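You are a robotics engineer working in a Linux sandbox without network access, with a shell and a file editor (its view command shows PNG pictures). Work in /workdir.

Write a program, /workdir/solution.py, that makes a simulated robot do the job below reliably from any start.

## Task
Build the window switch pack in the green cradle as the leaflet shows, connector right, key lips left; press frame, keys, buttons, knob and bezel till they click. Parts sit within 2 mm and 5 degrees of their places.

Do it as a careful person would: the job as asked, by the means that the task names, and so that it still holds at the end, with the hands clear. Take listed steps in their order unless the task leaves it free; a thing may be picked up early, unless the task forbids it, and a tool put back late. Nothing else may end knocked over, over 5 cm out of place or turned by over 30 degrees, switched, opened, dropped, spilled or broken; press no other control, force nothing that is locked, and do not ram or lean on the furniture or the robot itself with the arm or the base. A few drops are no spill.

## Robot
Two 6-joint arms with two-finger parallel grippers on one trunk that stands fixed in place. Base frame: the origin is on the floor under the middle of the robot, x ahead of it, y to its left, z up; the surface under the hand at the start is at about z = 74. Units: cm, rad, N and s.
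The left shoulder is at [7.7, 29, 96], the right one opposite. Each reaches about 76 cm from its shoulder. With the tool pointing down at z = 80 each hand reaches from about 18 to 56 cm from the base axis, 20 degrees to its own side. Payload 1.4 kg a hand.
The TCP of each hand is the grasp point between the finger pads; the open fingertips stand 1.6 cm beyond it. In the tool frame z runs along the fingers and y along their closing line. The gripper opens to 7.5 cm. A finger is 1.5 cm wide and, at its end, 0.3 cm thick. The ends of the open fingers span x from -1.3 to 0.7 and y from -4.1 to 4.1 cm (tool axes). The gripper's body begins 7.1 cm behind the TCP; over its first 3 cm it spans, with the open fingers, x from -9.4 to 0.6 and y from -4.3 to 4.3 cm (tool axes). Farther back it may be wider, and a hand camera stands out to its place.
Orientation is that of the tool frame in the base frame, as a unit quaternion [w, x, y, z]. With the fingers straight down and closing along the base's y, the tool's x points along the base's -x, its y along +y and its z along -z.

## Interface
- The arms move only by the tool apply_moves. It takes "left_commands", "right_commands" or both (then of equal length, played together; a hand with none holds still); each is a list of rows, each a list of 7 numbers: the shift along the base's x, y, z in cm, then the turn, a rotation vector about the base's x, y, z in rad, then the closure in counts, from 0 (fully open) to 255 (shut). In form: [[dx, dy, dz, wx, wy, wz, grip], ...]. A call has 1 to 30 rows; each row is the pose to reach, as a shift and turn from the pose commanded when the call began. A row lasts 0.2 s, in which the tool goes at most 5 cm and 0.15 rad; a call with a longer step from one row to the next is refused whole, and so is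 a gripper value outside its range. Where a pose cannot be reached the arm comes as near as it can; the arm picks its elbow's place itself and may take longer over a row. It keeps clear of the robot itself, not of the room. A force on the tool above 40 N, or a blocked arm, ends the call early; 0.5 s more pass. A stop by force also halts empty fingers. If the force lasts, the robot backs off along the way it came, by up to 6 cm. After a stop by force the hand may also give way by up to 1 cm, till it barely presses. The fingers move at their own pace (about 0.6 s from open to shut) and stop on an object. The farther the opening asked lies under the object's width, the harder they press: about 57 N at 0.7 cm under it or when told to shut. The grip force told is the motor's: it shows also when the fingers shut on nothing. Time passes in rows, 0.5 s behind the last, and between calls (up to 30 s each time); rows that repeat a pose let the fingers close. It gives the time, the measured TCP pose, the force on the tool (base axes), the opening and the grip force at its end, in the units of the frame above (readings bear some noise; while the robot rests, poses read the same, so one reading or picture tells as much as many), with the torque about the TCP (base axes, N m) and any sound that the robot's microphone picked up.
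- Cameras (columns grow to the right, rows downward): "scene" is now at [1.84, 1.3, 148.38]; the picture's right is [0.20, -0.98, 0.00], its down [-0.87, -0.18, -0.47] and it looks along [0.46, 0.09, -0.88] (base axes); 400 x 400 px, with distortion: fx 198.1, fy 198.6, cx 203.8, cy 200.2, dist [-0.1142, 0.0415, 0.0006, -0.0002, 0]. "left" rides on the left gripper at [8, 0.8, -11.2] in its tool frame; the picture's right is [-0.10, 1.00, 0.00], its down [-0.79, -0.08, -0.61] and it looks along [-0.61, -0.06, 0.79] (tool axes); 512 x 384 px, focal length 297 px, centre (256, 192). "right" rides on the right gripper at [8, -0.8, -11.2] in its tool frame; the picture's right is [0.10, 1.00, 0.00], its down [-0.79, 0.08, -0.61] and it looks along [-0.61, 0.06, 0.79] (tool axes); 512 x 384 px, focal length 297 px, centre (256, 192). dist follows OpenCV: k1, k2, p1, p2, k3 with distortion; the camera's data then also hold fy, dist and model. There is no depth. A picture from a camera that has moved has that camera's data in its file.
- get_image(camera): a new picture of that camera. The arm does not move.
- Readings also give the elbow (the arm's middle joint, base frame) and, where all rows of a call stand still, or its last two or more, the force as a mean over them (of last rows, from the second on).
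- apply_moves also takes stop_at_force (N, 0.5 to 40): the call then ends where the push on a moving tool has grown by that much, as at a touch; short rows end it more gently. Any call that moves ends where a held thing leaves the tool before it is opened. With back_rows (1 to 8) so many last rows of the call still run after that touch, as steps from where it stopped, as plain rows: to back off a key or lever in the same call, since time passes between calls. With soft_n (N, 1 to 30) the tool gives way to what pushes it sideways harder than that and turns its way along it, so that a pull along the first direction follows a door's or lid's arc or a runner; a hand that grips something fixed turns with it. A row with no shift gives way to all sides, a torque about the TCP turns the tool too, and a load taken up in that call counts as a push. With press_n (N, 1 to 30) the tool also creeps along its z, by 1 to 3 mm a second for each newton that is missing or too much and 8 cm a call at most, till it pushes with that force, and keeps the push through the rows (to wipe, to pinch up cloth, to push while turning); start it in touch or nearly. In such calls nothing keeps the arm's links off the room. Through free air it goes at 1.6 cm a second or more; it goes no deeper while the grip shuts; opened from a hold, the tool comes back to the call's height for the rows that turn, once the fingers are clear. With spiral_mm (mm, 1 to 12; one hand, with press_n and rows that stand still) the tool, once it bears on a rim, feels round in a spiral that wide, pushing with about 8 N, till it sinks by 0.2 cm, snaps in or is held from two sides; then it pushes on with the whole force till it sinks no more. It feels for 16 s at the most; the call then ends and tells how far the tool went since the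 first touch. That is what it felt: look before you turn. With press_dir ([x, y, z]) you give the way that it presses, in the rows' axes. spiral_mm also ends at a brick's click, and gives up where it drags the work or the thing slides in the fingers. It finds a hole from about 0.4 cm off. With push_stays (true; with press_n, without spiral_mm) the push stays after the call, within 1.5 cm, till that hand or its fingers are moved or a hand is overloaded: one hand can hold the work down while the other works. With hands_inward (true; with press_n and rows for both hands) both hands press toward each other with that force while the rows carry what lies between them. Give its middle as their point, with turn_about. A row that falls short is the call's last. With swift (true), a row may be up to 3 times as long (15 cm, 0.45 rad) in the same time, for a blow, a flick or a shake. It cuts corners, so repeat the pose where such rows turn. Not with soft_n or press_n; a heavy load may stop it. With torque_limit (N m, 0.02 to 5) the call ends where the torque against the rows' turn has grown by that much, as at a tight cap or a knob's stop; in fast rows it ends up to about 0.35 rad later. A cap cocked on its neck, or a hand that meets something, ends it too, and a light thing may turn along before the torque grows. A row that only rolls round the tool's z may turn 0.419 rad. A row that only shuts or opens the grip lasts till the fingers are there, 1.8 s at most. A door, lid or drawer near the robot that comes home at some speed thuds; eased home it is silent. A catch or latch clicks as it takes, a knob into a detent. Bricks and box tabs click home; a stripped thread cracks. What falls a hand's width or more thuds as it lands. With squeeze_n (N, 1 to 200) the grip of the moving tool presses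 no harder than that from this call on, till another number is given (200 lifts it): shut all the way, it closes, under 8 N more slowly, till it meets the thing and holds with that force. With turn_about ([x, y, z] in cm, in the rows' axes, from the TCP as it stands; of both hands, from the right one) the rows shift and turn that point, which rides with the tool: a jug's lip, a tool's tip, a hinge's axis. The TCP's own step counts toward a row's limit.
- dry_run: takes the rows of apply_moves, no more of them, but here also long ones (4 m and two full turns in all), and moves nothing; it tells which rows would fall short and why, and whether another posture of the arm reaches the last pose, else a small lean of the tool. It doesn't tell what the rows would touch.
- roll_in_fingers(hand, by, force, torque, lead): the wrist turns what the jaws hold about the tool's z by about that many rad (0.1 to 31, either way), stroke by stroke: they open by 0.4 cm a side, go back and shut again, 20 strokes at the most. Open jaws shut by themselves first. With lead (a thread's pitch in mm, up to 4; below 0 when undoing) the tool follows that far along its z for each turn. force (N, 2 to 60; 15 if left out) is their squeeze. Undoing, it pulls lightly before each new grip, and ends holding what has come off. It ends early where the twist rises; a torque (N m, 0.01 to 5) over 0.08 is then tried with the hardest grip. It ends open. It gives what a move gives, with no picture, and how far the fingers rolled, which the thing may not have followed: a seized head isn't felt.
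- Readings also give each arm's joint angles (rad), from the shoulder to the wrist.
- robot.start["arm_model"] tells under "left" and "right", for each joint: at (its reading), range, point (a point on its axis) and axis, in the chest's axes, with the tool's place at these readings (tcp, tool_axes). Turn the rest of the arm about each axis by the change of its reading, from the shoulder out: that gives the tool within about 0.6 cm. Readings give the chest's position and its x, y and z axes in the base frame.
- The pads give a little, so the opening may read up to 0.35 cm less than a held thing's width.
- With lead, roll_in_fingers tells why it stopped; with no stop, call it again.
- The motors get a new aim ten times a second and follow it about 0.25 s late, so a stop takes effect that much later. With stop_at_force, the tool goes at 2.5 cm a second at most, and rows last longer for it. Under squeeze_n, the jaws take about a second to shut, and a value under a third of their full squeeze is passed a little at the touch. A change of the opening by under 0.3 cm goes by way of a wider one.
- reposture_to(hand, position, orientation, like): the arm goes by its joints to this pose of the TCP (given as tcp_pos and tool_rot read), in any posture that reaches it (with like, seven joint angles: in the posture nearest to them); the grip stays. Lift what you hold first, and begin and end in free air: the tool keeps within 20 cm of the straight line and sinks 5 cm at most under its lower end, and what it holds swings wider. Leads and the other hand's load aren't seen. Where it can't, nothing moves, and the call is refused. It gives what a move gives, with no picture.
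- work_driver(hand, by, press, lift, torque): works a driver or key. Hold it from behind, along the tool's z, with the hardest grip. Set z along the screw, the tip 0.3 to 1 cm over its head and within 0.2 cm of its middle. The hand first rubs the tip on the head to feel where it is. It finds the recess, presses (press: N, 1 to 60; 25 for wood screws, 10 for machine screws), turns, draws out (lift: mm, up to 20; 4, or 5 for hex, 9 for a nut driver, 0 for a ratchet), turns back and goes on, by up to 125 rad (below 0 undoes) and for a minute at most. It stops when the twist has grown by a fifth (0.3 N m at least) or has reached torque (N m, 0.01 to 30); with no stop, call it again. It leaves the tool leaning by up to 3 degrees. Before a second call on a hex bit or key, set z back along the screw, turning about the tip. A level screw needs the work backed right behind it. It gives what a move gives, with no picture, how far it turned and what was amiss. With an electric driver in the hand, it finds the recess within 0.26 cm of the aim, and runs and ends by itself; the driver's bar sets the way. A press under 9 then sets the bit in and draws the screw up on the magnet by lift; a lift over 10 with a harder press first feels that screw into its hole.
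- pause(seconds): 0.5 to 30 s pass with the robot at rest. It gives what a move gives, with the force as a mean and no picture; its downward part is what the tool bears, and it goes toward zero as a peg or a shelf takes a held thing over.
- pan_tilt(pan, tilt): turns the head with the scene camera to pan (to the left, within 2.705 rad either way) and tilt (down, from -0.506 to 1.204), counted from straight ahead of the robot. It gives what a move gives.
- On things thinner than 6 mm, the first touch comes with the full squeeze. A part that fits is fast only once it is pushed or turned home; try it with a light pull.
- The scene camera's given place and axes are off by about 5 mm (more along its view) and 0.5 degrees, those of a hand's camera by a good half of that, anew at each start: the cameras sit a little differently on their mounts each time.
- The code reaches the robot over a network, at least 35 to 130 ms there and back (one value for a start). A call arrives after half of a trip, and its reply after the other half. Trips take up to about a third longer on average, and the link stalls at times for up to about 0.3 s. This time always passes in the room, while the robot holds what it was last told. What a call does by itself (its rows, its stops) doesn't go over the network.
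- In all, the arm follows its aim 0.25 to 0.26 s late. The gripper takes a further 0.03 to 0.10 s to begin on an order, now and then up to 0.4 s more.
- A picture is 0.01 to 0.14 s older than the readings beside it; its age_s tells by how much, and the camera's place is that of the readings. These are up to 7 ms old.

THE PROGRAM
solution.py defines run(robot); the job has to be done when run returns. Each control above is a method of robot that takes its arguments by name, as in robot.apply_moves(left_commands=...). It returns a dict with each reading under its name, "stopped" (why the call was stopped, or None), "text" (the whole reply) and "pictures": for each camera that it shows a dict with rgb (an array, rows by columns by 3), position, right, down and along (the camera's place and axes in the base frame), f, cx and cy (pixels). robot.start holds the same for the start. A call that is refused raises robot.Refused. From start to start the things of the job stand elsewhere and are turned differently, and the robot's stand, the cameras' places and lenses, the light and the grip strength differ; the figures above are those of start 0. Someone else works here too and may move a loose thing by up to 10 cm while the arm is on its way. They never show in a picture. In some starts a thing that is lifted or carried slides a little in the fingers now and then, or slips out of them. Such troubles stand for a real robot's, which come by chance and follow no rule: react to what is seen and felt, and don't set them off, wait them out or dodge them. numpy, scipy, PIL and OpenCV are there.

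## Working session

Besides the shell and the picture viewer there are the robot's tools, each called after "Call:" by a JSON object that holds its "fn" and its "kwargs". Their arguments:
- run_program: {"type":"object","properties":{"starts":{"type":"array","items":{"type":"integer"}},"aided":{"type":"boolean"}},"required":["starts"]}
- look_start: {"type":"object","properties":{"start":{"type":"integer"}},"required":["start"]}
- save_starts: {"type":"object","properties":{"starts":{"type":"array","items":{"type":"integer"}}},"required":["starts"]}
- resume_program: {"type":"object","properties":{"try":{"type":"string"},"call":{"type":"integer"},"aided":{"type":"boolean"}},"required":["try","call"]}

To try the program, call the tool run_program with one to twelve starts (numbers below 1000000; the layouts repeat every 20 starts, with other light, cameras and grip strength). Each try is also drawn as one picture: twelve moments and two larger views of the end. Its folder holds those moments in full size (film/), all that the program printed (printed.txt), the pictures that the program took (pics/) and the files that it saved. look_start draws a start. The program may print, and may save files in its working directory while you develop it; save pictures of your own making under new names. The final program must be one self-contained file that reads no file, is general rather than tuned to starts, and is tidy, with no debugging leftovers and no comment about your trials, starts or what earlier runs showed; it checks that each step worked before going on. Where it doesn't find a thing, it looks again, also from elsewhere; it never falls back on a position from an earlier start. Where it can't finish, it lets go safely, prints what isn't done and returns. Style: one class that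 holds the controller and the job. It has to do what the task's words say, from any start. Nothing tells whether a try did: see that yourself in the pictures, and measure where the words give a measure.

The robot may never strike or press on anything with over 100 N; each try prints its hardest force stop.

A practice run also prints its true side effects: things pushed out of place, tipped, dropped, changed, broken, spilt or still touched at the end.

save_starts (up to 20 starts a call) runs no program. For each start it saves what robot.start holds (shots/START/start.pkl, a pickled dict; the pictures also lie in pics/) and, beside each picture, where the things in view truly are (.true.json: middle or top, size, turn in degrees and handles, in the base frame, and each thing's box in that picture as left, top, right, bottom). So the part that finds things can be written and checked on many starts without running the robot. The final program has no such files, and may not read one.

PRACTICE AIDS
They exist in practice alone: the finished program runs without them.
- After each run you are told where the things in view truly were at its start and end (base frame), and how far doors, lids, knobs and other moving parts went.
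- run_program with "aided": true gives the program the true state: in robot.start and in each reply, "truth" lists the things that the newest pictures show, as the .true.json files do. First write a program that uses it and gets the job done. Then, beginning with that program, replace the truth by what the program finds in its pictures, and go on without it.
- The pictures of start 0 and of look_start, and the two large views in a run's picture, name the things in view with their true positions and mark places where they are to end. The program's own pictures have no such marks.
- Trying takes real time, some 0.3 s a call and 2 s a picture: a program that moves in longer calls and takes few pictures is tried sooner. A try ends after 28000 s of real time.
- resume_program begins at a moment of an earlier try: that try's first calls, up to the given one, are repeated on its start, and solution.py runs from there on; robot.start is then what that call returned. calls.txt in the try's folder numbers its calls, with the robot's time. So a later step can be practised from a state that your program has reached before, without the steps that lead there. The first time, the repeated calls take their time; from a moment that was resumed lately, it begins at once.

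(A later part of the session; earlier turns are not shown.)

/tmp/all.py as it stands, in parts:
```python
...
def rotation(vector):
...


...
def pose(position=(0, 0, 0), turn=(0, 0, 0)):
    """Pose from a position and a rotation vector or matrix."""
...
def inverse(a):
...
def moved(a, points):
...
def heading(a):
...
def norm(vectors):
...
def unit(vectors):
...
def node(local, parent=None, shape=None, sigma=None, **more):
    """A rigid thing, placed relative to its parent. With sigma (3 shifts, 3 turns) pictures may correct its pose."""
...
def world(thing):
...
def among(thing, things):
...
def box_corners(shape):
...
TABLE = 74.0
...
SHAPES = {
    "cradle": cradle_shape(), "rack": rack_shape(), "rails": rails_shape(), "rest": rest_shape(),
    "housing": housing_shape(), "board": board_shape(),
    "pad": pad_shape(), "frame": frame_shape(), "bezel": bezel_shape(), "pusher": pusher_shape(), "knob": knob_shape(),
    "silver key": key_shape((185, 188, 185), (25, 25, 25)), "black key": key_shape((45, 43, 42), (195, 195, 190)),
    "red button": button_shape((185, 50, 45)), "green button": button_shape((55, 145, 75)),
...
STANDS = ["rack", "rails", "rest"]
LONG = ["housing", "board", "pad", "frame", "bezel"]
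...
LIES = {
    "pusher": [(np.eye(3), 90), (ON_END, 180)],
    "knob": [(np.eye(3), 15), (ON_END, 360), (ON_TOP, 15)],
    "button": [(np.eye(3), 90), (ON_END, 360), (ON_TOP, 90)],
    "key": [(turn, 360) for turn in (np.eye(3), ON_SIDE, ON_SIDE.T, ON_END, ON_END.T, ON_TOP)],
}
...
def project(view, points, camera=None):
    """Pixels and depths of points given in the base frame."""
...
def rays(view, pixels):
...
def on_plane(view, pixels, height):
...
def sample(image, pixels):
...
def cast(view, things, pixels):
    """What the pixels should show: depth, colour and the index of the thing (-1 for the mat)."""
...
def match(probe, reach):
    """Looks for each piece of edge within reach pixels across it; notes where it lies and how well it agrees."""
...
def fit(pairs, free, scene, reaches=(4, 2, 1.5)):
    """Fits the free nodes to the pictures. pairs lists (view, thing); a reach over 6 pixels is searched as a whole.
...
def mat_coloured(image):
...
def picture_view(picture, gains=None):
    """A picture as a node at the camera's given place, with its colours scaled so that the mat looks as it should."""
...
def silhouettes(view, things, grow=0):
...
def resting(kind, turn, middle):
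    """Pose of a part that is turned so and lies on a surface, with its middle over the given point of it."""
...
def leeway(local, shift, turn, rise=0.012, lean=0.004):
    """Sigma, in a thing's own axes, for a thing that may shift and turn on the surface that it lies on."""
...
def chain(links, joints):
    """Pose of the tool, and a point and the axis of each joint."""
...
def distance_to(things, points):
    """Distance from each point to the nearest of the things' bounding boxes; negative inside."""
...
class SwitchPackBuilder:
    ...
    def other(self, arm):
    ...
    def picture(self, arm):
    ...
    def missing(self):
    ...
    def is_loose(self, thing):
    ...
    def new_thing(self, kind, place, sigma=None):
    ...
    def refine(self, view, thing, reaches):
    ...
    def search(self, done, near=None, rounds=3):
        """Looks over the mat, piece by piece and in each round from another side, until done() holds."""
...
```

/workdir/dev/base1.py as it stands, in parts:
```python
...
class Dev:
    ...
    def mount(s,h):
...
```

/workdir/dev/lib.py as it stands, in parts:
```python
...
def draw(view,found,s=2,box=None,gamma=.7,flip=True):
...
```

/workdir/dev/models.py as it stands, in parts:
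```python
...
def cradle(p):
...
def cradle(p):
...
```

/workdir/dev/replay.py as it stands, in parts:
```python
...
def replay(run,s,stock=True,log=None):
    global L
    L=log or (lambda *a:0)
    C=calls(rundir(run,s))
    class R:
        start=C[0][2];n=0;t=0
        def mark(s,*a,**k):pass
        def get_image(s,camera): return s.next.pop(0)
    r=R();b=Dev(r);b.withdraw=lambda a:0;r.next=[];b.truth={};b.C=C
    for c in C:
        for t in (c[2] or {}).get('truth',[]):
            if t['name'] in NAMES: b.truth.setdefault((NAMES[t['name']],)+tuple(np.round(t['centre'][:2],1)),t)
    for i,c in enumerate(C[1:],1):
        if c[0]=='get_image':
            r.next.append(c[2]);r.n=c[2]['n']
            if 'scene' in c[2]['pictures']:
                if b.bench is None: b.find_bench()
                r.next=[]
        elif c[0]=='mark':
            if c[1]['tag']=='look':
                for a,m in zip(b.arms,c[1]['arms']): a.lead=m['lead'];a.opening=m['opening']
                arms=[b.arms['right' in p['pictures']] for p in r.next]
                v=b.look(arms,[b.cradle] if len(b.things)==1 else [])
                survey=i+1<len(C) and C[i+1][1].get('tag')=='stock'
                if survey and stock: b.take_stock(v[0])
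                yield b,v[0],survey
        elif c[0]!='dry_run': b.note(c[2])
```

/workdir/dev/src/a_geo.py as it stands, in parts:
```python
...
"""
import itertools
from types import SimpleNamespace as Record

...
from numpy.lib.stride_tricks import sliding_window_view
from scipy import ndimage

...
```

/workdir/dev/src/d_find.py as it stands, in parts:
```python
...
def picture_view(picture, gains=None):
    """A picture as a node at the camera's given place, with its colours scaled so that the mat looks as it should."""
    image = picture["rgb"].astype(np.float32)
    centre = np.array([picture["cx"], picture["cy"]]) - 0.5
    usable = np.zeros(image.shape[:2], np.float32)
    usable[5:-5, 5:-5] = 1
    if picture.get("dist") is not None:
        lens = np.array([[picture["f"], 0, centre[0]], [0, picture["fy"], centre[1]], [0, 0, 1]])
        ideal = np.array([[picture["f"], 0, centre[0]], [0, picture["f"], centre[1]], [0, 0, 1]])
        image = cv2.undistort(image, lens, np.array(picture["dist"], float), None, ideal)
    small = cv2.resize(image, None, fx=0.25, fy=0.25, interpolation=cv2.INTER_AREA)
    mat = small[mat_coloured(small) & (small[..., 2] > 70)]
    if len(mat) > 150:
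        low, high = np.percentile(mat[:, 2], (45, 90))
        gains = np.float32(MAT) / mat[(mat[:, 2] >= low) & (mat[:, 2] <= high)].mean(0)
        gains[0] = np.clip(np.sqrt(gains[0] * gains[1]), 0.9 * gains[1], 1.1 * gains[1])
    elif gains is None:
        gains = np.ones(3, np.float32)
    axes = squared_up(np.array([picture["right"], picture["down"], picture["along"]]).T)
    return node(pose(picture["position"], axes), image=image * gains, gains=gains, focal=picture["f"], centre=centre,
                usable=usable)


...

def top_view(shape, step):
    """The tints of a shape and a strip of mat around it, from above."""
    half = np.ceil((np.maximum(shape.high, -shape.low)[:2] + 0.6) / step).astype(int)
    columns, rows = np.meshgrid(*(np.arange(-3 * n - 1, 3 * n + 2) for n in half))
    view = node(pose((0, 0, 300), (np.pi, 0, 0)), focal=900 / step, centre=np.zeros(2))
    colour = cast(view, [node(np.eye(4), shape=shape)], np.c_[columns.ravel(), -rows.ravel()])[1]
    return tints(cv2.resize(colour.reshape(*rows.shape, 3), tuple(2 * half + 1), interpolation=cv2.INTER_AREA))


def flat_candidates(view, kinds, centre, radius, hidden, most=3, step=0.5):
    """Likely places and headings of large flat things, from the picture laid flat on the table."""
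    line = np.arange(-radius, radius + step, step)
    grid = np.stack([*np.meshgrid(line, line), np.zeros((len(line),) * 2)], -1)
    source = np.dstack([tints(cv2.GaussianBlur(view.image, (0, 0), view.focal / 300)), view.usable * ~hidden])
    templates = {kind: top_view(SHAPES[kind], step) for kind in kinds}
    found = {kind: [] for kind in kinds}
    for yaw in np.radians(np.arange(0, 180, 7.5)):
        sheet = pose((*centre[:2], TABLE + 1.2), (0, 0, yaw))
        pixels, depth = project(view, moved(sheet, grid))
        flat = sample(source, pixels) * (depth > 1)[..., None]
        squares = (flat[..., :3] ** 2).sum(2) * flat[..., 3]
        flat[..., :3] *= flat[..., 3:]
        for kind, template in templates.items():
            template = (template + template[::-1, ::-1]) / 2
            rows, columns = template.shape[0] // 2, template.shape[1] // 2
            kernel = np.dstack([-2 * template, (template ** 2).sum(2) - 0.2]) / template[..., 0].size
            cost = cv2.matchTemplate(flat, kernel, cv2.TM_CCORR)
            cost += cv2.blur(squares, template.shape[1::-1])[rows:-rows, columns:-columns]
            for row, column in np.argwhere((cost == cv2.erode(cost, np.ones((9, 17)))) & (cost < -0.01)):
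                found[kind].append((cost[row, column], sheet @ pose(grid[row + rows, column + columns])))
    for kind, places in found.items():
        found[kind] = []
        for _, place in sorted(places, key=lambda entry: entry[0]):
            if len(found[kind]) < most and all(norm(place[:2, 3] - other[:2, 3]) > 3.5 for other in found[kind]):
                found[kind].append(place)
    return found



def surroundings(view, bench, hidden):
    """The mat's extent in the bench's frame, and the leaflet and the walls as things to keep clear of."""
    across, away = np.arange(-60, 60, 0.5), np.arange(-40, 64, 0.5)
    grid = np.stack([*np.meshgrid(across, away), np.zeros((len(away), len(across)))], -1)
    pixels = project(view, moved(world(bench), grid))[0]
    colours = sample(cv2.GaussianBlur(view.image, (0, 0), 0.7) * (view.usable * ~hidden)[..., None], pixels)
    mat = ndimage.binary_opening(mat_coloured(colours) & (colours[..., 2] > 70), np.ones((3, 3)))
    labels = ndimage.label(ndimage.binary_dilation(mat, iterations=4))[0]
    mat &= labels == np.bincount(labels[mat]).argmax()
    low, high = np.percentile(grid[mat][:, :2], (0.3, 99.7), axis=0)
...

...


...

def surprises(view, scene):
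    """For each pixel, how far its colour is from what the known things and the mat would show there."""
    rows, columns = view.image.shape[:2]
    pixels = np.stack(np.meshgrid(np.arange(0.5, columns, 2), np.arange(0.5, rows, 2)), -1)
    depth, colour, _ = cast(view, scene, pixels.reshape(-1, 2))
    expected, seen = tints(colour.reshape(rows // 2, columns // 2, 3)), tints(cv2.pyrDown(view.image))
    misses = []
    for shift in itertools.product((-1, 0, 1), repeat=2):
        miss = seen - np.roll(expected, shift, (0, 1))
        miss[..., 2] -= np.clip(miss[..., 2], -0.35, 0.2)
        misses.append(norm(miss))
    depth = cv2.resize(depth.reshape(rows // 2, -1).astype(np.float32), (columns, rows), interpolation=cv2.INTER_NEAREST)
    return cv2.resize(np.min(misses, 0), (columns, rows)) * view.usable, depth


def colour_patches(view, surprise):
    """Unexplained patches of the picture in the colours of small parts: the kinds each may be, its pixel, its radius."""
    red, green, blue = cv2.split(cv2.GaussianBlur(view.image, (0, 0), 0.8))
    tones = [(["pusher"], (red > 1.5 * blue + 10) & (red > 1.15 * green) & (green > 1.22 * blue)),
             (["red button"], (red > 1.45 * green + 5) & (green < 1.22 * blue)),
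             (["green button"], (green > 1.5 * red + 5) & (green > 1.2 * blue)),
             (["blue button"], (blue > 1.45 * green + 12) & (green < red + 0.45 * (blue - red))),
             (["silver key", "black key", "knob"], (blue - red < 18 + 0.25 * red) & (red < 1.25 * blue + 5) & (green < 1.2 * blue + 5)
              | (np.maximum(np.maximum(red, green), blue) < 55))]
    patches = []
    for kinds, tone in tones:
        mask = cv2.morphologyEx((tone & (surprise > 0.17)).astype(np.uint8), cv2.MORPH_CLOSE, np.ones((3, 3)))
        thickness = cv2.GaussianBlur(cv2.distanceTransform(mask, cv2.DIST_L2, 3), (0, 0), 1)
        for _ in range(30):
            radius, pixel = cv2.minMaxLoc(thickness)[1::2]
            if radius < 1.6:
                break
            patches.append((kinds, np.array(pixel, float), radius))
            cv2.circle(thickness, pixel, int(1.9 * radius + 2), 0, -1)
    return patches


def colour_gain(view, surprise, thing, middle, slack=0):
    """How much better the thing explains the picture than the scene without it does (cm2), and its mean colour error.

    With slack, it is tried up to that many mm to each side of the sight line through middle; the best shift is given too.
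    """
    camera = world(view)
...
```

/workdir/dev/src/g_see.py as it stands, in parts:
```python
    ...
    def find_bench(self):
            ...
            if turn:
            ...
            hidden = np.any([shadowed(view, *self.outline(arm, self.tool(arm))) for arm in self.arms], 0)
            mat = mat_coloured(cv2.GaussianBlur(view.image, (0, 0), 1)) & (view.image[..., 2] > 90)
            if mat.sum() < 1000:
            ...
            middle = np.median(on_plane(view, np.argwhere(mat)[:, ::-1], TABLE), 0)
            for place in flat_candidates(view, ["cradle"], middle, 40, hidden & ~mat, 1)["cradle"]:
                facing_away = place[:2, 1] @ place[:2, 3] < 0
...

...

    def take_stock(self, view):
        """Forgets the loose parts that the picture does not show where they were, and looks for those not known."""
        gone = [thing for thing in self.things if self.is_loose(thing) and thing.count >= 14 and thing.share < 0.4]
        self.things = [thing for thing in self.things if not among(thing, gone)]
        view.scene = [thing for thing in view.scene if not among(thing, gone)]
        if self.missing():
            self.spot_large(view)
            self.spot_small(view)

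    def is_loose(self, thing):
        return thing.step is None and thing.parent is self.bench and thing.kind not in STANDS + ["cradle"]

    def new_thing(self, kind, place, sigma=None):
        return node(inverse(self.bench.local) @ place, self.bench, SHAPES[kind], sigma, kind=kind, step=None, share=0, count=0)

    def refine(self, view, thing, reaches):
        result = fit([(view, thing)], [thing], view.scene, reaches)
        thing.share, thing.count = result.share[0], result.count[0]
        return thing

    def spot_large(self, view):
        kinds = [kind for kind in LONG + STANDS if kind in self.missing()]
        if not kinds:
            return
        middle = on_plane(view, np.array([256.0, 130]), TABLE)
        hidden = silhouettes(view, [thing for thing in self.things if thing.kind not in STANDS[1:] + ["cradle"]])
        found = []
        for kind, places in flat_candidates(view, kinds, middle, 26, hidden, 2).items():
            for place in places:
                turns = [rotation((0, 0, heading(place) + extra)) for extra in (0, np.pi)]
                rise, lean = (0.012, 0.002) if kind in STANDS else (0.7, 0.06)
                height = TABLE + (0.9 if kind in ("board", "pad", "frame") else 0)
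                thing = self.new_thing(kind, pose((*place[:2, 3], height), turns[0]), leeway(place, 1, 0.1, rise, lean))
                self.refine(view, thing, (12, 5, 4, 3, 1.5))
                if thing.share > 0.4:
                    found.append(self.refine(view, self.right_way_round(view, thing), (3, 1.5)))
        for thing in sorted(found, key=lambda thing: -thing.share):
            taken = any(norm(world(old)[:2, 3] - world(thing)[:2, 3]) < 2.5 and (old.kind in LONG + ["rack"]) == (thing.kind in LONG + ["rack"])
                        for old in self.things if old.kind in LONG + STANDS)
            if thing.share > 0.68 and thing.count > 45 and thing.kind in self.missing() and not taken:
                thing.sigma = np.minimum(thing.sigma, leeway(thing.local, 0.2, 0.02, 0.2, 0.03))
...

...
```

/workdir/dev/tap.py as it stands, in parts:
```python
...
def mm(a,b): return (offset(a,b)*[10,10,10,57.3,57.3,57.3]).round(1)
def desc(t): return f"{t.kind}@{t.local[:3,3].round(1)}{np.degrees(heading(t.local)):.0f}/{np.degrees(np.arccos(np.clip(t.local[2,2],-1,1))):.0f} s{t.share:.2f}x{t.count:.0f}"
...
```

View /tmp/m.png

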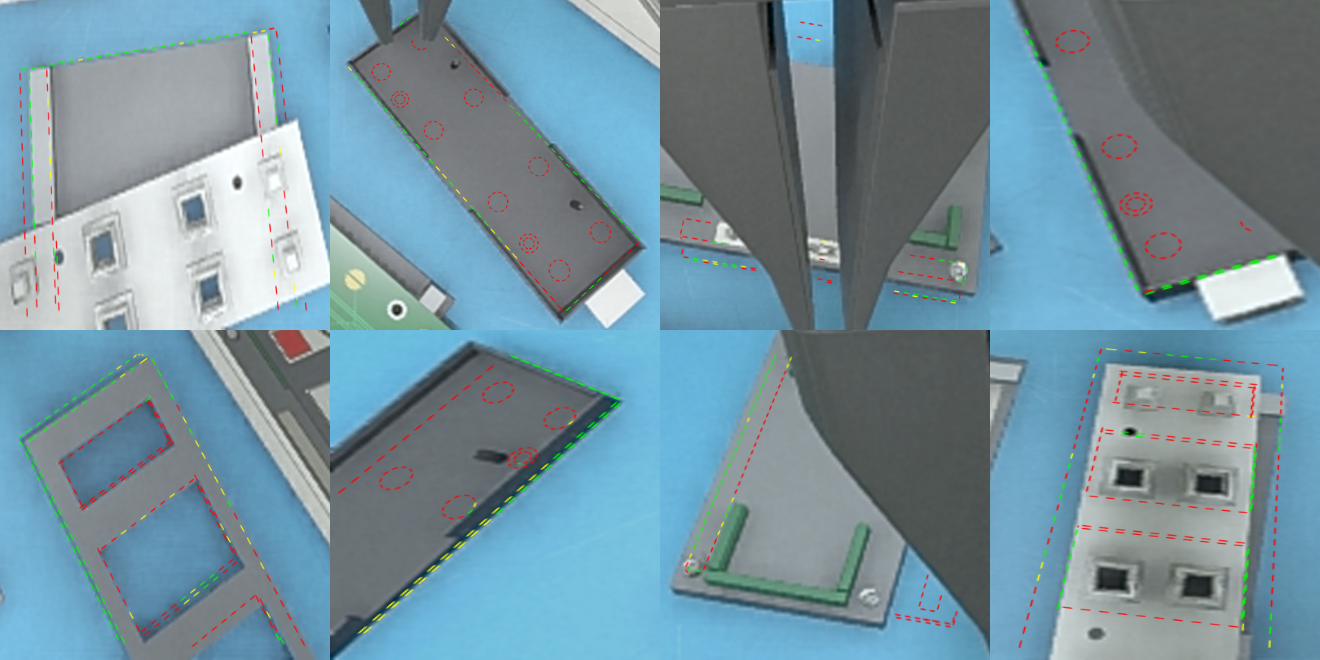

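```bash
cd /workdir/dev; cat > ed.py <<'EOF'
"tiny source editing helpers: put(file,text) replaces top-level defs / methods by name; sub(file,a,b)"
import re,glob
def path(f): return glob.glob(f'/workdir/dev/src/{f}*.py')[0] if len(f)==1 else f
def span(s,name,ind):
    m=re.search(rf'^{ind}def {name}\(',s,re.M)
    if not m: return None
    e=re.search(rf'\n\n+(?= {{0,{len(ind)}}}\S)',s[m.start():])
    return m.start(),(m.start()+e.start() if e else len(s.rstrip('\n')))
def put(f,text):
    p=path(f);s=open(p).read();text=text.strip('\n');ind=re.match(' *',text).group();last=None
    for d in re.split(rf'\n\n+(?={ind}def )',text):
        name=re.match(r' *def (\w+)',d).group(1);sp=span(s,name,ind);gap='\n\n' if ind else '\n\n\n'
        if sp: s=s[:sp[0]]+d+s[sp[1]:]
        elif last: e=span(s,last,ind)[1]; s=s[:e]+gap+d+s[e:]
        else: s=s.rstrip('\n')+gap+d+'\n'
        last=name
    open(p,'w').write(s)
def drop(f,*names):
    p=path(f);s=open(p).read()
    for n in names:
        a,b=span(s,n,'') or span(s,n,'    '); s=s[:a].rstrip('\n')+s[b:]
    open(p,'w').write(s)
def sub(f,a,b):
    p=path(f);s=open(p).read();assert s.count(a)==1,(a,s.count(a));open(p,'w').write(s.replace(a,b))
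EOF
cp -r src /tmp/src_old; python - <<'EOF'
from ed import *
drop('d','tints','top_view','flat_candidates','colour_gain')
sub('d','''def surroundings(''','''def tones(colours):
    """Sorts colours into classes that light and shade do not change: mat, orange, red, green, blue, light, dark."""
    red, green, blue = (colours[..., k] for k in range(3))
    hue = np.argmax([mat_coloured(colours) & (blue > 62),
                     (red > 1.35 * blue + 10) & (red > 1.15 * green) & (green - blue > 0.2 * (red - blue)),
                     (red > 1.3 * green + 10) & (red > 1.2 * blue),
                     (green > 1.2 * red + 8) & (green > 1.1 * blue),
                     (blue > 1.25 * green + 12) & (blue > 1.45 * red + 5) & (blue > 62),
                     np.ones(red.shape, bool)], 0)
    result = np.eye(6, 7, dtype=np.float32)[hue]
    result[..., 6] = result[..., 5] * np.clip((155 - colours.mean(-1)) / 85, 0, 1)
    result[..., 5] -= result[..., 6]
    return result


def agreement(seen, usable, doubt, models, weights):
    """For each shift of each model over the seen tones: the weighted sum of how well they agree, less the doubt."""
    image = np.concatenate([seen, (1 - doubt - (seen ** 2).sum(-1) / 2)[..., None], seen[..., :1] ** 0], -1) * usable[..., None]
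    kernel = np.concatenate([models, models[..., :1] ** 0, -(models ** 2).sum(-1, keepdims=True) / 2], -1) * weights[..., None]
    size = [fft.next_fast_len(n, True) for n in image.shape[-3:-1]]
    spectra = [fft.rfft2(np.moveaxis(layers, -1, -3).astype(np.float32), size) for layers in (image, kernel)]
    sums = fft.irfft2(np.einsum("...kij,...kij->...ij", spectra[0], spectra[1].conj()), size)
    return sums[..., :image.shape[-3] - kernel.shape[-3] + 1, :image.shape[-2] - kernel.shape[-2] + 1]


@functools.cache
def top_view(kind, step):
    """The tones of a shape from above, the same both ways round, and their weights; a strip of mat counts a little."""
    half = np.ceil((np.maximum(SHAPES[kind].high, -SHAPES[kind].low)[:2] + 0.8) / step).astype(int)
    columns, rows = np.meshgrid(*(np.arange(-3 * n - 1, 3 * n + 2) for n in half))
    view = node(pose((0, 0, 300), (np.pi, 0, 0)), focal=900 / step, centre=np.zeros(2))
    colour = cast(view, [node(np.eye(4), shape=SHAPES[kind])], np.c_[columns.ravel(), -rows.ravel()])[1]
    model = tones(colour).reshape(2 * half[1] + 1, 3, -1, 3, 7).mean((1, 3))
    model = (model + model[::-1, ::-1]) / 2
    weights = 1 - 0.5 * model[..., 0]
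    return model, weights / weights.sum()


def flat_candidates(view, kinds, centre, radius, hidden, most=3, step=0.5):
    """Likely places and headings of large flat things, from the picture laid flat on the table."""
    line = np.arange(-radius, radius + step, step)
    grid = np.stack([*np.meshgrid(line, line), np.zeros((len(line),) * 2)], -1)
    sheets = [pose((*centre[:2], TABLE + 1.2), (0, 0, yaw)) for yaw in np.radians(np.arange(0, 180, 7.5))]
    source = cv2.GaussianBlur(np.dstack([tones(view.soft), view.usable * ~hidden]), (0, 0), view.focal / 250)
    projections = (project(view, moved(sheet, grid)) for sheet in sheets)
    flat = np.array([sample(source, pixels) * (depth > 1)[..., None] for pixels, depth in projections])
    found = []
    for kind in kinds:
        model, weights = top_view(kind, step)
        scores = agreement(flat[..., :7], flat[..., 7], 0.55, model, weights)
        peaks = np.argwhere((scores == ndimage.maximum_filter(scores, (3, 9, 17))) & (scores > 0.05))
        places = []
        for k, row, column in peaks[np.argsort(-scores[tuple(peaks.T)])]:
            place = sheets[k] @ pose(grid[row + len(model) // 2, column + model.shape[1] // 2])
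            if len(places) < most and all(norm(place[:2, 3] - other[:2, 3]) > 3.5 for other in places):
                places.append(place)
        found += [(kind, place) for place in places]
    return found


def surroundings(''')
sub('a','import itertools\n','import functools\nimport itertools\n');sub('a','import ndimage','import fft, ndimage')
sub('d','''    return node(pose(picture["position"], axes), image=image * gains, gains=gains, focal=picture["f"], centre=centre,
                usable=usable)''','''    return node(pose(picture["position"], axes), image=image * gains, soft=cv2.GaussianBlur(image * gains, (0, 0), 0.7),
                gains=gains, focal=picture["f"], centre=centre, usable=usable)''')
sub('d','cv2.GaussianBlur(view.image, (0, 0), 0.7) * (view','view.soft * (view')
put('d','''
def surprises(view, scene):
    """For each pixel, how far (0 to 1) its tone is from what the known things and the mat would show there."""
    rows, columns = view.image.shape[:2]
    pixels = np.stack(np.meshgrid(np.arange(0.5, columns, 2), np.arange(0.5, rows, 2)), -1)
    expected = tones(cast(view, scene, pixels.reshape(-1, 2))[1]).reshape(rows // 2, -1, 7).repeat(2, 0).repeat(2, 1)
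    seen = tones(view.soft)
    misses = [((seen - np.roll(expected, shift, (0, 1))) ** 2).sum(2) / 2 for shift in itertools.product((-2, 0, 2), repeat=2)]
    return np.min(misses, 0) * (1 - seen[..., 0]) * view.usable


def colour_patches(view, surprise):
    """Unexplained patches of the picture in the colours of small parts: the kinds each may be, its pixel, its radius."""
    seen, patches = tones(view.soft), []
    kinds_by_tone = [["pusher"], ["red button"], ["green button"], ["blue button"], ["silver key", "black key", "knob"]]
    for kinds, tone in zip(kinds_by_tone, [*cv2.split(seen[..., 1:5]), seen[..., 5] + seen[..., 6]]):
        mask = cv2.morphologyEx((tone * surprise > 0.3).astype(np.uint8), cv2.MORPH_CLOSE, np.ones((3, 3)))
        thickness = cv2.GaussianBlur(cv2.distanceTransform(mask, cv2.DIST_L2, 3), (0, 0), 1)
        for _ in range(40):
            radius, pixel = cv2.minMaxLoc(thickness)[1::2]
            if radius < 1.6:
                break
            patches.append((kinds, np.array(pixel, float), radius))
            cv2.circle(thickness, pixel, int(1.9 * radius + 2), 0, -1)
    return patches


def colour_fits(view, surprise, things, middle, slack=0):
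    """For each of some guesses at one spot: how much more of the picture it explains than the known scene (cm2), the
    share of its pixels that have the right tone, and the level shift, of up to slack mm across the sight, that is best.
    """
    camera = world(view)
    sight = middle - camera[:3, 3]
    right = unit(np.cross(camera[:3, 1], sight))
    lens = node(pose(camera[:3, 3], np.array([right, np.cross(unit(sight), right), unit(sight)]).T),
                focal=10 * norm(sight), centre=np.zeros(2))
    half = int(5 * max(norm(thing.shape.high - thing.shape.low) for thing in things)) + 2
    line = np.arange(-half - slack, half + slack + 1.0)
    grid = np.stack(np.meshgrid(line, line), -1)
    pixels = project(view, camera[:3, 3] + rays(lens, grid))[0]
    seen, usable = tones(sample(view.soft, pixels)), sample(view.usable, pixels)
    casts = [cast(lens, [thing], grid[slack:len(line) - slack, slack:len(line) - slack].reshape(-1, 2)) for thing in things]
    inside = np.array([owner == 0 for _, _, owner in casts], np.float32).reshape(len(things), 2 * half + 1, -1)
    models = tones(np.array([colour for _, colour, _ in casts])).reshape(*inside.shape, 7)
    results = []
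    for gains, model, mask in zip(agreement(seen, usable, 0.8 - 0.6 * sample(surprise, pixels), models, inside), models, inside):
        row, column = np.unravel_index(gains.argmax(), gains.shape)
        window = np.s_[row:row + len(mask), column:column + len(mask)]
        right_tone = np.average(1 - ((seen[window] - model) ** 2).sum(2) / 2, weights=mask * usable[window] + 1e-9)
        way = rays(lens, np.array([column - slack, row - slack], float))
        results.append((gains[row, column] / 100, right_tone, way * sight[2] / way[2] - sight))
    return results
''')
sub('g','mat_coloured(cv2.GaussianBlur(view.image, (0, 0), 1)) & (view.image[..., 2] > 90)','mat_coloured(view.soft) & (view.soft[..., 2] > 90)')
sub('g','for place in flat_candidates(view, ["cradle"], middle, 40, hidden & ~mat, 1)["cradle"]:','for _, place in flat_candidates(view, ["cradle"], middle, 40, hidden & ~mat, 1):')
drop('g','right_way_round')
put('g','''
    def take_stock(self, view):
        """Forgets the loose parts that the picture does not show where they were, and looks for those not known."""
        gone = [thing for thing in self.things if self.is_loose(thing) and thing.count >= 14 and thing.share < 0.5]
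        self.things = [thing for thing in self.things if not among(thing, gone)]
        view.scene = [thing for thing in view.scene if not among(thing, gone)]
        self.spot_large(view, LONG + STANDS[:1])
        self.spot_large(view, STANDS[1:])
        self.spot_small(view)

    def spot_large(self, view, kinds):
        if not set(kinds) & set(self.missing()):
            return
        hidden = silhouettes(view, [thing for thing in self.things if thing.kind not in STANDS + ["cradle"] * (kinds[0] in LONG)
                                    or thing.kind in STANDS and kinds[0] in STANDS])
        middle, found = on_plane(view, np.array([256.0, 130]), TABLE), []
        for kind, place in flat_candidates(view, [kind for kind in kinds if kind in self.missing()], middle, 30, hidden):
            sight = place[:3, 3] - world(view)[:3, 3]
            for height, rise, lean in [(0, 0.012, 0.002), (1.15, 0.15, 0.004), (0.6, 0.5, 0.08)][:1 if kind in STANDS else 3]:
                top = place[:3, 3] + sight / sight[2] * (height + 0.6 * SHAPES[kind].high[2] - 1.2)
                start = pose((*top[:2], TABLE + height), place[:3, :3])
                thing = self.refine(view, self.new_thing(kind, start, leeway(start, 1, 0.1, rise, lean)), (12, 5, 4, 3))
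                if thing.share > 0.45:
                    self.turn_right_way(view, thing)
                    found.append(self.refine(view, thing, (4, 3, 1.5)))
                if not 0.25 < thing.share < 0.9:
                    break
        for thing in sorted(found, key=lambda thing: -thing.share):
            taken = any(norm(world(old)[:2, 3] - world(thing)[:2, 3]) < 2.5 for old in self.things if old.kind in kinds)
            if thing.share > 0.7 and thing.count > 45 and thing.kind in self.missing() and not taken:
                thing.sigma = leeway(thing.local, 0.2, 0.02, *[0.2, 0.03] * (thing.kind in LONG))
                self.things.append(thing)
                view.scene.append(thing)

    def turn_right_way(self, view, thing):
        """Turns a nearly symmetric thing by half a turn if the picture says so; returns how clearly (cm2) it speaks."""
        twin = node(thing.local @ pose(turn=(0, 0, np.pi)), thing.parent, thing.shape)
        fits = colour_fits(view, view.usable, [thing, twin], moved(world(thing), (0, 0, thing.shape.high[2] / 2)))
        if fits[1][0] > fits[0][0] + 0.03:
            thing.local = thing.prior = twin.local
        return abs(fits[1][0] - fits[0][0])

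    def spot_small(self, view):
        surprise = surprises(view, view.scene)
        for kinds, pixel, radius in colour_patches(view, surprise):
            middle = on_plane(view, pixel, TABLE + 0.8)
            distance = norm(middle - world(view)[:3, 3])
            column, row = pixel.astype(int)
            plausible = (0.4 if len(kinds) > 1 else 0.2) < radius * distance / view.focal < 1.8
            if plausible and distance < 42 and self.on_mat(middle, -2) and surprise[row - 1:row + 2, column - 1:column + 2].any():
                thing = self.identify(view, surprise, kinds, middle)
                if thing:
                    self.things.append(thing)
                    view.scene.append(thing)
                    surprise = surprise * ~silhouettes(view, [thing], 2)

    def on_mat(self, points, margin):
        """Whether points lie over the mat and in front of the leaflet."""
        beyond = np.abs(moved(inverse(self.bench.local), points)[..., :2] - self.mat.mean(0)) - np.ptp(self.mat, axis=0) / 2
        at_leaflet = moved(inverse(world(self.room[1])), points)
        return (beyond.max(-1) < -margin) & ((at_leaflet[..., 1] < -margin) | (np.abs(at_leaflet[..., 0]) > 21.5 + margin))

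    def identify(self, view, surprise, kinds, middle):
        """The small part, and the way it lies, that explains the picture best around a point; None if none does."""
        best = None
        for tumbled in (False, True):
            guesses = [self.new_thing(kind, resting(kind, rotation((0, 0, yaw)) @ lie, (*middle[:2], TABLE)))
                       for kind in kinds for lie, period in LIES[kind.split()[-1]][tumbled:None if tumbled else 1]
                       for yaw in np.radians(np.arange(0, period, 15))]
            fits = colour_fits(view, surprise, guesses, middle, 8)
            for thing, (gain, right_tone, shift) in sorted(zip(guesses, fits), key=lambda pair: -pair[1][0])[:2 + 2 * len(kinds)]:
                place = pose(shift) @ world(thing)
                whole = sample(view.usable, project(view, moved(place, box_corners(thing.shape)))[0]).mean()
                if whole < 0.8 or right_tone < 0.6:
                    continue
                thing = self.refine(view, self.new_thing(thing.kind, place, leeway(place, 0.25, 0.2)), (3, 2, 1.5))
                centre = moved(world(thing), (thing.shape.low + thing.shape.high) / 2)
                (gain, thing.error, _), = colour_fits(view, surprise, [thing], centre)
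                thing.merit = gain * (0.5 + thing.share) * (0.85 if tumbled else 1)
                if thing.share > 0.7 and thing.count >= 12 and gain > 0.25 and distance_to(self.things, centre) > 0.25:
                    best = thing if best is None or thing.merit > best.merit else best
            if best and best.share > 0.88:
                break
        return best
''')
EOF
cat > pt.py <<'EOF'
"perception test: pt.py run start..."
from replay import *
for st in sys.argv[2:]:
    t0=time.time();rec=[];n=0
    for b,v,s in replay(sys.argv[1],st):
        n+=s
        for t in b.things:
            if not hasattr(t,'born'): t.born=n;t.d=desc(t)+f" e{getattr(t,'error',0):.2f}";t.v=v;rec.append(t)
    ok=[];bad=[];hit=set()
    for t in rec:
        c=moved(world(t),(t.shape.low+t.shape.high)/2)
        m=[(k,x) for k,x in b.truth.items() if k[0]==t.kind and norm(c[:2]-k[1:])<2.2]
        per={'pusher':90,'button':90,'knob':1,'bezel':180}.get(t.kind.split()[-1],360)
        if t.kind in STANDS+['cradle']: ok.append(t)
        elif m and abs((np.degrees(heading(world(t)))-m[0][1]['yaw']+per/2)%per-per/2)<12 and abs(c[2]-m[0][1]['centre'][2])<.3 and among(t,b.things): ok.append(t);hit.add(m[0][0])
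        else: bad.append(f"v{t.born} {t.d} {'kept' if among(t,b.things) else 'dropped'} {(m[0][1]['yaw']-round(np.degrees(heading(b.bench.local))),m[0][1]['centre'][2],c[2].round(1)) if m else 'FALSE'}")
    print(st,f'{time.time()-t0:.0f}s',' '.join(f"{t.kind[:3]}{t.born}:{t.d.split(' s')[-1][1:4]}" for t in ok),'\n  MISSED',[(k[0],*moved(inverse(b.bench.local),(*k[1:],0))[:2].round().tolist()) for k in b.truth if k not in hit],[k for k in b.missing() if k in STANDS],*['\n  '+x for x in bad])
EOF
export OMP_NUM_THREADS=1 OPENBLAS_NUM_THREADS=1; python pt.py 12 2 3 8 > /tmp/o1 2>&1 & python pt.py 12 15 16 19 >/tmp/o2 2>&1; wait; cat /tmp/o1 /tmp/o2
```

```text
2 41s cra0:.86 pad1:.99 pus1:.00 gre1:.79 blu1:.92 hou2:.98 rac3:.00 pus3:.99 sil3:.95 sil3:.96 bla3:.86 bla3:.90 kno3:.95 pus4:.98 fra7:.88 boa8:.96 red8:.00 bez10:.75 pus11:.99 
  MISSED [] ['rails', 'rest'] 
  v3 bezel@[13.7 10.2 -0.1]174/1 s0.79x130 e0.00 dropped (-7.0, 74.7, np.float64(74.4))
3 27s cra0:.86 rac1:.00 pad1:.00 hou1:.99 fra1:.92 boa1:.85 res1:.93 rai1:.84 blu1:.00 pus2:.97 pus2:.94 gre5:.91 sil5:.99 bla5:.94 bla5:.91 kno5:.99 
  MISSED [('pusher', -11.0, -6.0), ('pusher', 14.0, -18.0), ('silver key', 12.0, -10.0), ('red button', 3.0, 5.0), ('bezel', 14.0, 7.0)] [] 
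  v2 red button@[ 2.7  5.7 -0. ]102/0 s0.91x32 e0.84 dropped (7.0, 74.7, np.float64(74.7))
8 33s cra0:.76 pad1:.99 hou1:.98 fra1:.88 boa1:.75 rai1:.95 pus1:.00 red1:.00 blu1:.80 kno1:.98 rac2:.00 bla3:.97 pus5:.95 sil5:.85 pus9:.97 pus9:.90 bla9:.73 sil11:.99 gre12:.94 
  MISSED [('pusher', 5.0, -6.0), ('bezel', 13.0, 13.0)] ['rest'] 
  v3 pusher@[ 4.6 -8.2  0.4]-31/90 s0.99x30 e0.79 kept (166.0, 74.4, np.float64(74.4)) 
  v3 pusher@[10.6 -9.1 -0. ]18/0 s1.00x32 e0.60 dropped (103.0, 75.0, np.float64(75.0)) 
  v3 silver key@[15.2  3.1 -0. ]157/0 s0.91x59 e0.83 dropped (159.0, 74.9, np.float64(74.9)) 
  v3 silver key@[13.5 -1.9 -0. ]-79/0 s0.99x66 e0.72 dropped (-79.0, 74.9, np.float64(74.9)) 
  v5 bezel@[14.1 11.5 -0.6]-171/1 s0.83x237 e0.00 dropped (189.0, 74.7, np.float64(74.6)) 
  v5 green button@[ 20.9 -10.1  -0. ]77/0 s0.97x25 e0.84 dropped (76.0, 74.7, np.float64(74.7)) 
  v5 silver key@[13.9 -2.4 -0. ]-81/0 s0.87x67 e0.83 dropped (-79.0, 74.9, np.float64(74.9))
15 22s cra0:.86 hou1:.99 fra1:.88 boa1:.70 rai1:.74 pus2:.99 blu2:.99 rac3:.00 pus3:.94 red3:.98 kno3:.00 sil4:.97 bez5:.74 bla5:.82 sil5:.86 pus7:.99 bla9:.80 pus11:.96 
  MISSED [('pad', -23.0, -7.0), ('green button', 13.0, -22.0)] ['rest'] 
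  v1 pad@[-22.5  -7.8   1.2]-179/0 s0.73x155 e0.00 kept (2.0, 75.2, np.float64(75.2)) 
  v4 black key@[10.8 -6.  -0. ]164/0 s0.89x66 e0.70 dropped (164.0, 74.9, np.float64(74.9)) 
  v5 pusher@[26.1 -4.2 -0. ]75/0 s0.98x37 e0.59 dropped (-107.0, 75.0, np.float64(75.0)) 
  v7 knob@[-18.2 -18.3   0.7]172/90 s0.77x27 e0.75 kept FALSE
16 43s cra0:.90 pad1:.99 fra1:.86 rai1:.98 res1:.86 pus1:.99 pus1:.98 red1:.99 rac3:.00 pus3:.99 pus3:.93 gre3:.00 blu3:.96 sil3:.92 bla3:.76 bla3:.92 kno3:.00 sil6:.81 hou8:.99 
  MISSED [('board', -24.0, 2.0), ('bezel', 8.0, 12.0)] [] 
  v1 board@[-23.9   2.3   0.9]-0/7 s0.75x106 e0.00 dropped (1.0, 75.2, np.float64(75.1)) 
  v2 housing@[-20.2   9.2  -0.1]-4/0 s0.99x204 e0.00 dropped (-3.0, 74.9, np.float64(74.6)) 
  v8 board@[-23.7   2.5  -0. ]-2/0 s0.98x63 e0.00 kept (1.0, 75.2, np.float64(74.6))
19 21s cra0:.90 pad1:.99 hou1:.99 boa1:.96 fra1:.76 rai1:.99 pus1:.98 kno1:.99 rac2:.00 pus2:.00 res3:.82 gre3:.99 pus5:.94 pus9:.98 blu9:.00 sil11:.94 bla11:.94 bez12:.78 red12:.97 sil12:.72 
  MISSED [('black key', 11.0, -3.0)] [] 
  v3 bezel@[15.1 10.4 -0. ]-179/1 s0.73x212 e0.00 dropped (182.0, 74.7, np.float64(74.6)) 
  v3 pusher@[11.4 -9.8 -0. ]69/0 s0.98x38 e0.77 dropped (163.0, 75.0, np.float64(75.0)) 
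  v3 pusher@[15.2 -4.9 -0. ]63/0 s0.95x35 e0.75 dropped (-108.0, 75.0, np.float64(75.0)) 
  v3 black key@[19.7 -5.1 -0. ]-49/0 s0.90x65 e0.75 dropped (-49.0, 74.9, np.float64(74.9)) 
  v3 silver key@[14.5  2.9 -0. ]8/0 s0.96x63 e0.76 dropped (7.0, 74.9, np.float64(74.9)) 
  v3 black key@[11.4 -3.2 -0. ]-125/0 s0.91x71 e0.71 dropped (-126.0, 74.9, np.float64(74.9)) 
  v4 silver key@[10.4  4.  -0. ]-2/0 s0.97x62 e0.88 dropped (0.0, 74.9, np.float64(74.9)) 
  v5 bezel@[15.1  9.6 -0.2]-178/0 s0.75x260 e0.00 dropped (182.0, 74.7, np.float64(74.8)) 
  v5 red button@[20.1  2.5 -0. ]81/0 s0.99x32 e0.75 dropped (79.0, 74.7, np.float64(74.7)) 
  v5 black key@[11.5 -4.1 -0. ]-126/0 s0.84x66 e0.76 dropped (-126.0, 74.9, np.float64(74.9)) 
  v5 silver key@[14.6  1.8 -0. ]6/0 s0.89x66 e0.84 dropped (7.0, 74.9, np.float64(74.9)) 
  v5 black key@[19.8 -6.  -0. ]-51/0 s0.75x67 e0.68 dropped (-49.0, 74.9, np.float64(74.9)) 
  v9 silver key@[10.3  4.  -0. ]1/0 s0.94x56 e0.87 dropped (0.0, 74.9, np.float64(74.9))
```

```bash
cd /workdir/dev; cat > /tmp/t.py <<'EOF'
import sys;sys.path.insert(0,'/workdir/dev')
from replay import *
def lg(*a):
    if 'look' in a[0]: print(*a)
k=0
for b,v,s in replay(12,19,True,lg):
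    k+=1
    a=b.arms[v.parent is b.arms[1].hand]
    print('     ',(a.hand.sigma*[10,10,10,1e3,1e3,1e3]).round(1),(a.zero*1e3).round(),a.joints,b.bench.local[:2,3])
    if k>10:break
EOF
python /tmp/t.py | cut -c1-160
```

```text
 look#7 t=0 cpu=0.1 l[ 0. -0.  0. -0. -0. -0.] *cra0.90
      [12.7 14.1  8.7 45.3 41.3 51.9] [ -7.   0.  -1. -18.  11.  57.] [ 0.73  1.06  0.91  1.33  1.88 -1.08] [47.05 11.29]
 look#9 t=0 cpu=0.1 l[ 0.1 -0.6 -0.6  0.  -0.   0.1] *cra0.87
      [1.8 1.4 1.  9.  8.3 4.5] [ -5.  -6.   6. -14.   5.  78.] [ 0.47  0.84  1.25  0.9   1.55 -0.12] [46.65 11.38]
 look#11 t=0 cpu=0.1 l[ 0.3 -0.4 -0.2  0.   0.1  0.1] *cra0.87
      [0.9 0.9 0.7 4.2 4.  3.7] [ -5.  -5.   5. -13.   4.  79.] [0.5  0.69 1.5  0.77 1.86 0.9 ] [46.63 11.38]
 look#14 t=0 cpu=0.1 r[-0.2  0.  -0.   0.   0.1  0. ] *cra0.81
      [ 9.8 10.4  9.2 44.5 40.5 45.1] [-10.   2.   2.  -2.  16.  23.] [0.55 1.07 0.72 1.24 1.24 1.87] [46.69 11.59]
 look#16 t=0 cpu=0.1 r[ 0.2  0.3  0.7  0.   0.2 -0.2] *cra0.92
      [1.  1.2 1.  5.7 5.5 4.4] [-13.   6.  -2.   6.  10.  16.] [ 0.82  1.04  0.77  0.98  1.56 -0.  ] [46.6  11.48]
 look#18 t=0 cpu=0.1 r[-0.  -0.1  1.2  0.  -0.1 -0.1] *cra0.90
      [0.8 0.8 0.8 4.1 4.1 3.9] [-14.   8.  -3.   5.   9.  13.] [0.91 1.1  0.82 0.87 1.96 0.81] [46.59 11.49]
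 look#21 t=0 cpu=0.1 l[ 0.5 -0.1  0.4 -0.1 -0.3 -0.4] *cra0.94
      [0.8 1.1 0.9 4.2 3.7 3.5] [ -7. -10.  14. -14.   5.  93.] [0.67 0.52 1.57 1.42 1.52 0.04] [46.51 11.53]
 look#23 t=0 cpu=0.2 l[-0.5 -0.2 -0.4  0.4 -0.2 -0.3] cra0.85 pad1.00 hou0.99 boa0.68 rai0.72 pus0.97 kno0.98
      [0.9 0.9 0.8 3.5 3.5 3.4] [ -8. -11.  14. -14.   3.  94.] [ 0.02  0.58  1.36  1.39  1.56 -0.09] [46.48 11.54]
 look#25 t=0 cpu=0.2 r[-0.4 -0.1 -1.2  0.2  0.2  0.2] cra0.92 pad1.00 hou0.88 boa0.93 fra0.90 rai0.92 kno0.96 rac1.00
      [0.7 0.7 0.8 3.7 3.7 3.5] [-12.   7.  -3.   7.  10.  11.] [ 0.74  0.86  0.84  1.43  1.56 -0.07] [46.46 11.52]
 look#27 t=0 cpu=0.2 l[ 0.5 -0.1 -0.5  0.2  0.2 -0.1] cra0.89 hou0.99 rac1.00 pus0.99 bez0.62 pus0.98 bla0.90 sil0.95 bla0.90
      [0.7 0.7 0.7 3.4 3.4 3.3] [ -7. -10.  12. -12.   2.  94.] [0.37 0.78 0.85 1.35 1.59 0.01] [46.47 11.5 ]
 look#29 t=0 cpu=0.2 r[ 0.8 -0.7 -0.9 -0.4  0.1  0.3] cra0.28 bez0.12 pus0.09 pus0.97 gre0.92 bla0.07 sil0.17 bla0.08 sil0.86
      [0.9 0.9 0.7 3.4 3.5 3.4] [-13.   8.  -6.   9.   8.   9.] [ 0.25  0.87  0.82  1.27  1.56 -0.03] [46.48 11.51]
```

```bash
cd /workdir/dev; cat > /tmp/t.py <<'EOF'
import sys;sys.path.insert(0,'/workdir/dev')
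from replay import *
k=0
for b,v,s in replay(12,19,False):
    k+=1
    a=b.arms[v.parent is b.arms[1].hand]
    p=[c for c in b.C if c[0]=='get_image' and c[2]['n']==b.robot.n][0][2]['pictures'][a.name]
    print(b.robot.n,a.name,mm(chain(a.links,a.joints)[0]@a.mount.prior,picture_view(p).local),p['age_s'],mm(a.mount.prior,a.mount.local),round(b.cradle.share,2),b.cradle.count)
    if b.robot.n==29:
        r=fit([(v,b.cradle)],[],v.scene,(3,));cv2.imwrite('/tmp/m.png',draw(v,r.found,2,(0,0,512,290))[...,::-1])
EOF
python /tmp/t.py | cut -c1-160
```

```text
7 left [-1.5  0.2  0.6 -0.   0.  -0. ] 0.048 [ 1.8 -1.4 -7.  -0.1  0.2 -0. ] 0.9 260.0
9 left [-0.4 -0.1 -0.2 -0.   0.1 -0. ] 0.029 [ 1.8 -1.5 -6.8 -0.1  0.2 -0. ] 0.87 210.0
11 left [ 0.5  0.4  0.1 -0.   0.  -0.1] 0.027 [ 1.8 -1.5 -6.8 -0.   0.2 -0. ] 0.87 260.0
14 right [ 0.4 -0.4  0.3  0.  -0.1  0.1] 0.037 [-4.8  2.8 -7.4  0.1 -0.1  0.1] 0.81 260.0
16 right [-0.6 -0.   0.3 -0.  -0.   0. ] 0.024 [-4.6  2.7 -7.3  0.1 -0.1  0.1] 0.92 260.0
18 right [-0.  -0.7 -0.2  0.  -0.  -0. ] 0.036 [-4.6  2.7 -7.3  0.1 -0.1  0.1] 0.9 260.0
21 left [-0.4 -0.2  0.2  0.  -0.  -0. ] 0.029 [ 2.9 -1.6 -6.5 -0.  -0.2  0.2] 0.94 260.0
23 left [ 0.  -0.1 -0.3 -0.   0.1  0.1] 0.039 [ 2.9 -1.6 -6.5 -0.  -0.2  0.2] 0.87 260.0
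25 right [-0.8  0.4 -0.   0.   0.1 -0.1] 0.052 [-4.8  2.7 -7.2  0.1 -0.1  0.1] 0.92 260.0
27 left [-0.2 -0.1 -0.4 -0.   0.  -0.1] 0.038 [ 2.9 -1.6 -6.5 -0.  -0.2  0.2] 0.89 260.0
29 right [-0.2 -0.1  0.4 -0.   0.   0. ] 0.04 [-4.8  2.7 -7.2  0.1 -0.1  0.1] 0.25 200.0
31 left [-0.3  0.6 -0.4 -0.   0.  -0. ] 0.023 [ 2.9 -1.6 -6.5 -0.  -0.2  0.2] 0.0 0.0
33 left [-0.4  0.  -0.4 -0.   0.   0. ] 0.022 [ 2.9 -1.6 -6.5 -0.  -0.2  0.2] 0.89 260.0
35 left [-0.1  0.1 -0.3 -0.   0.   0. ] 0.052 [ 2.9 -1.6 -6.5 -0.  -0.2  0.2] 0.91 260.0
37 left [-0.8  0.1 -0.5  0.  -0.  -0. ] 0.027 [ 2.9 -1.6 -6.5 -0.  -0.2  0.2] 0.93 260.0
39 left [-1.2  1.1  0.4  0.  -0.   0.1] 0.05 [ 2.9 -1.6 -6.5 -0.  -0.2  0.2] 0.73 260.0
41 right [-1.4  0.1  0.1  0.   0.   0. ] 0.046 [-4.8  2.7 -7.2  0.1 -0.1  0.1] 0.0 0.0
43 right [-0.1 -0.7 -0.2  0.1 -0.   0. ] 0.049 [-4.8  2.7 -7.2  0.1 -0.1  0.1] 0.09 27.0
```

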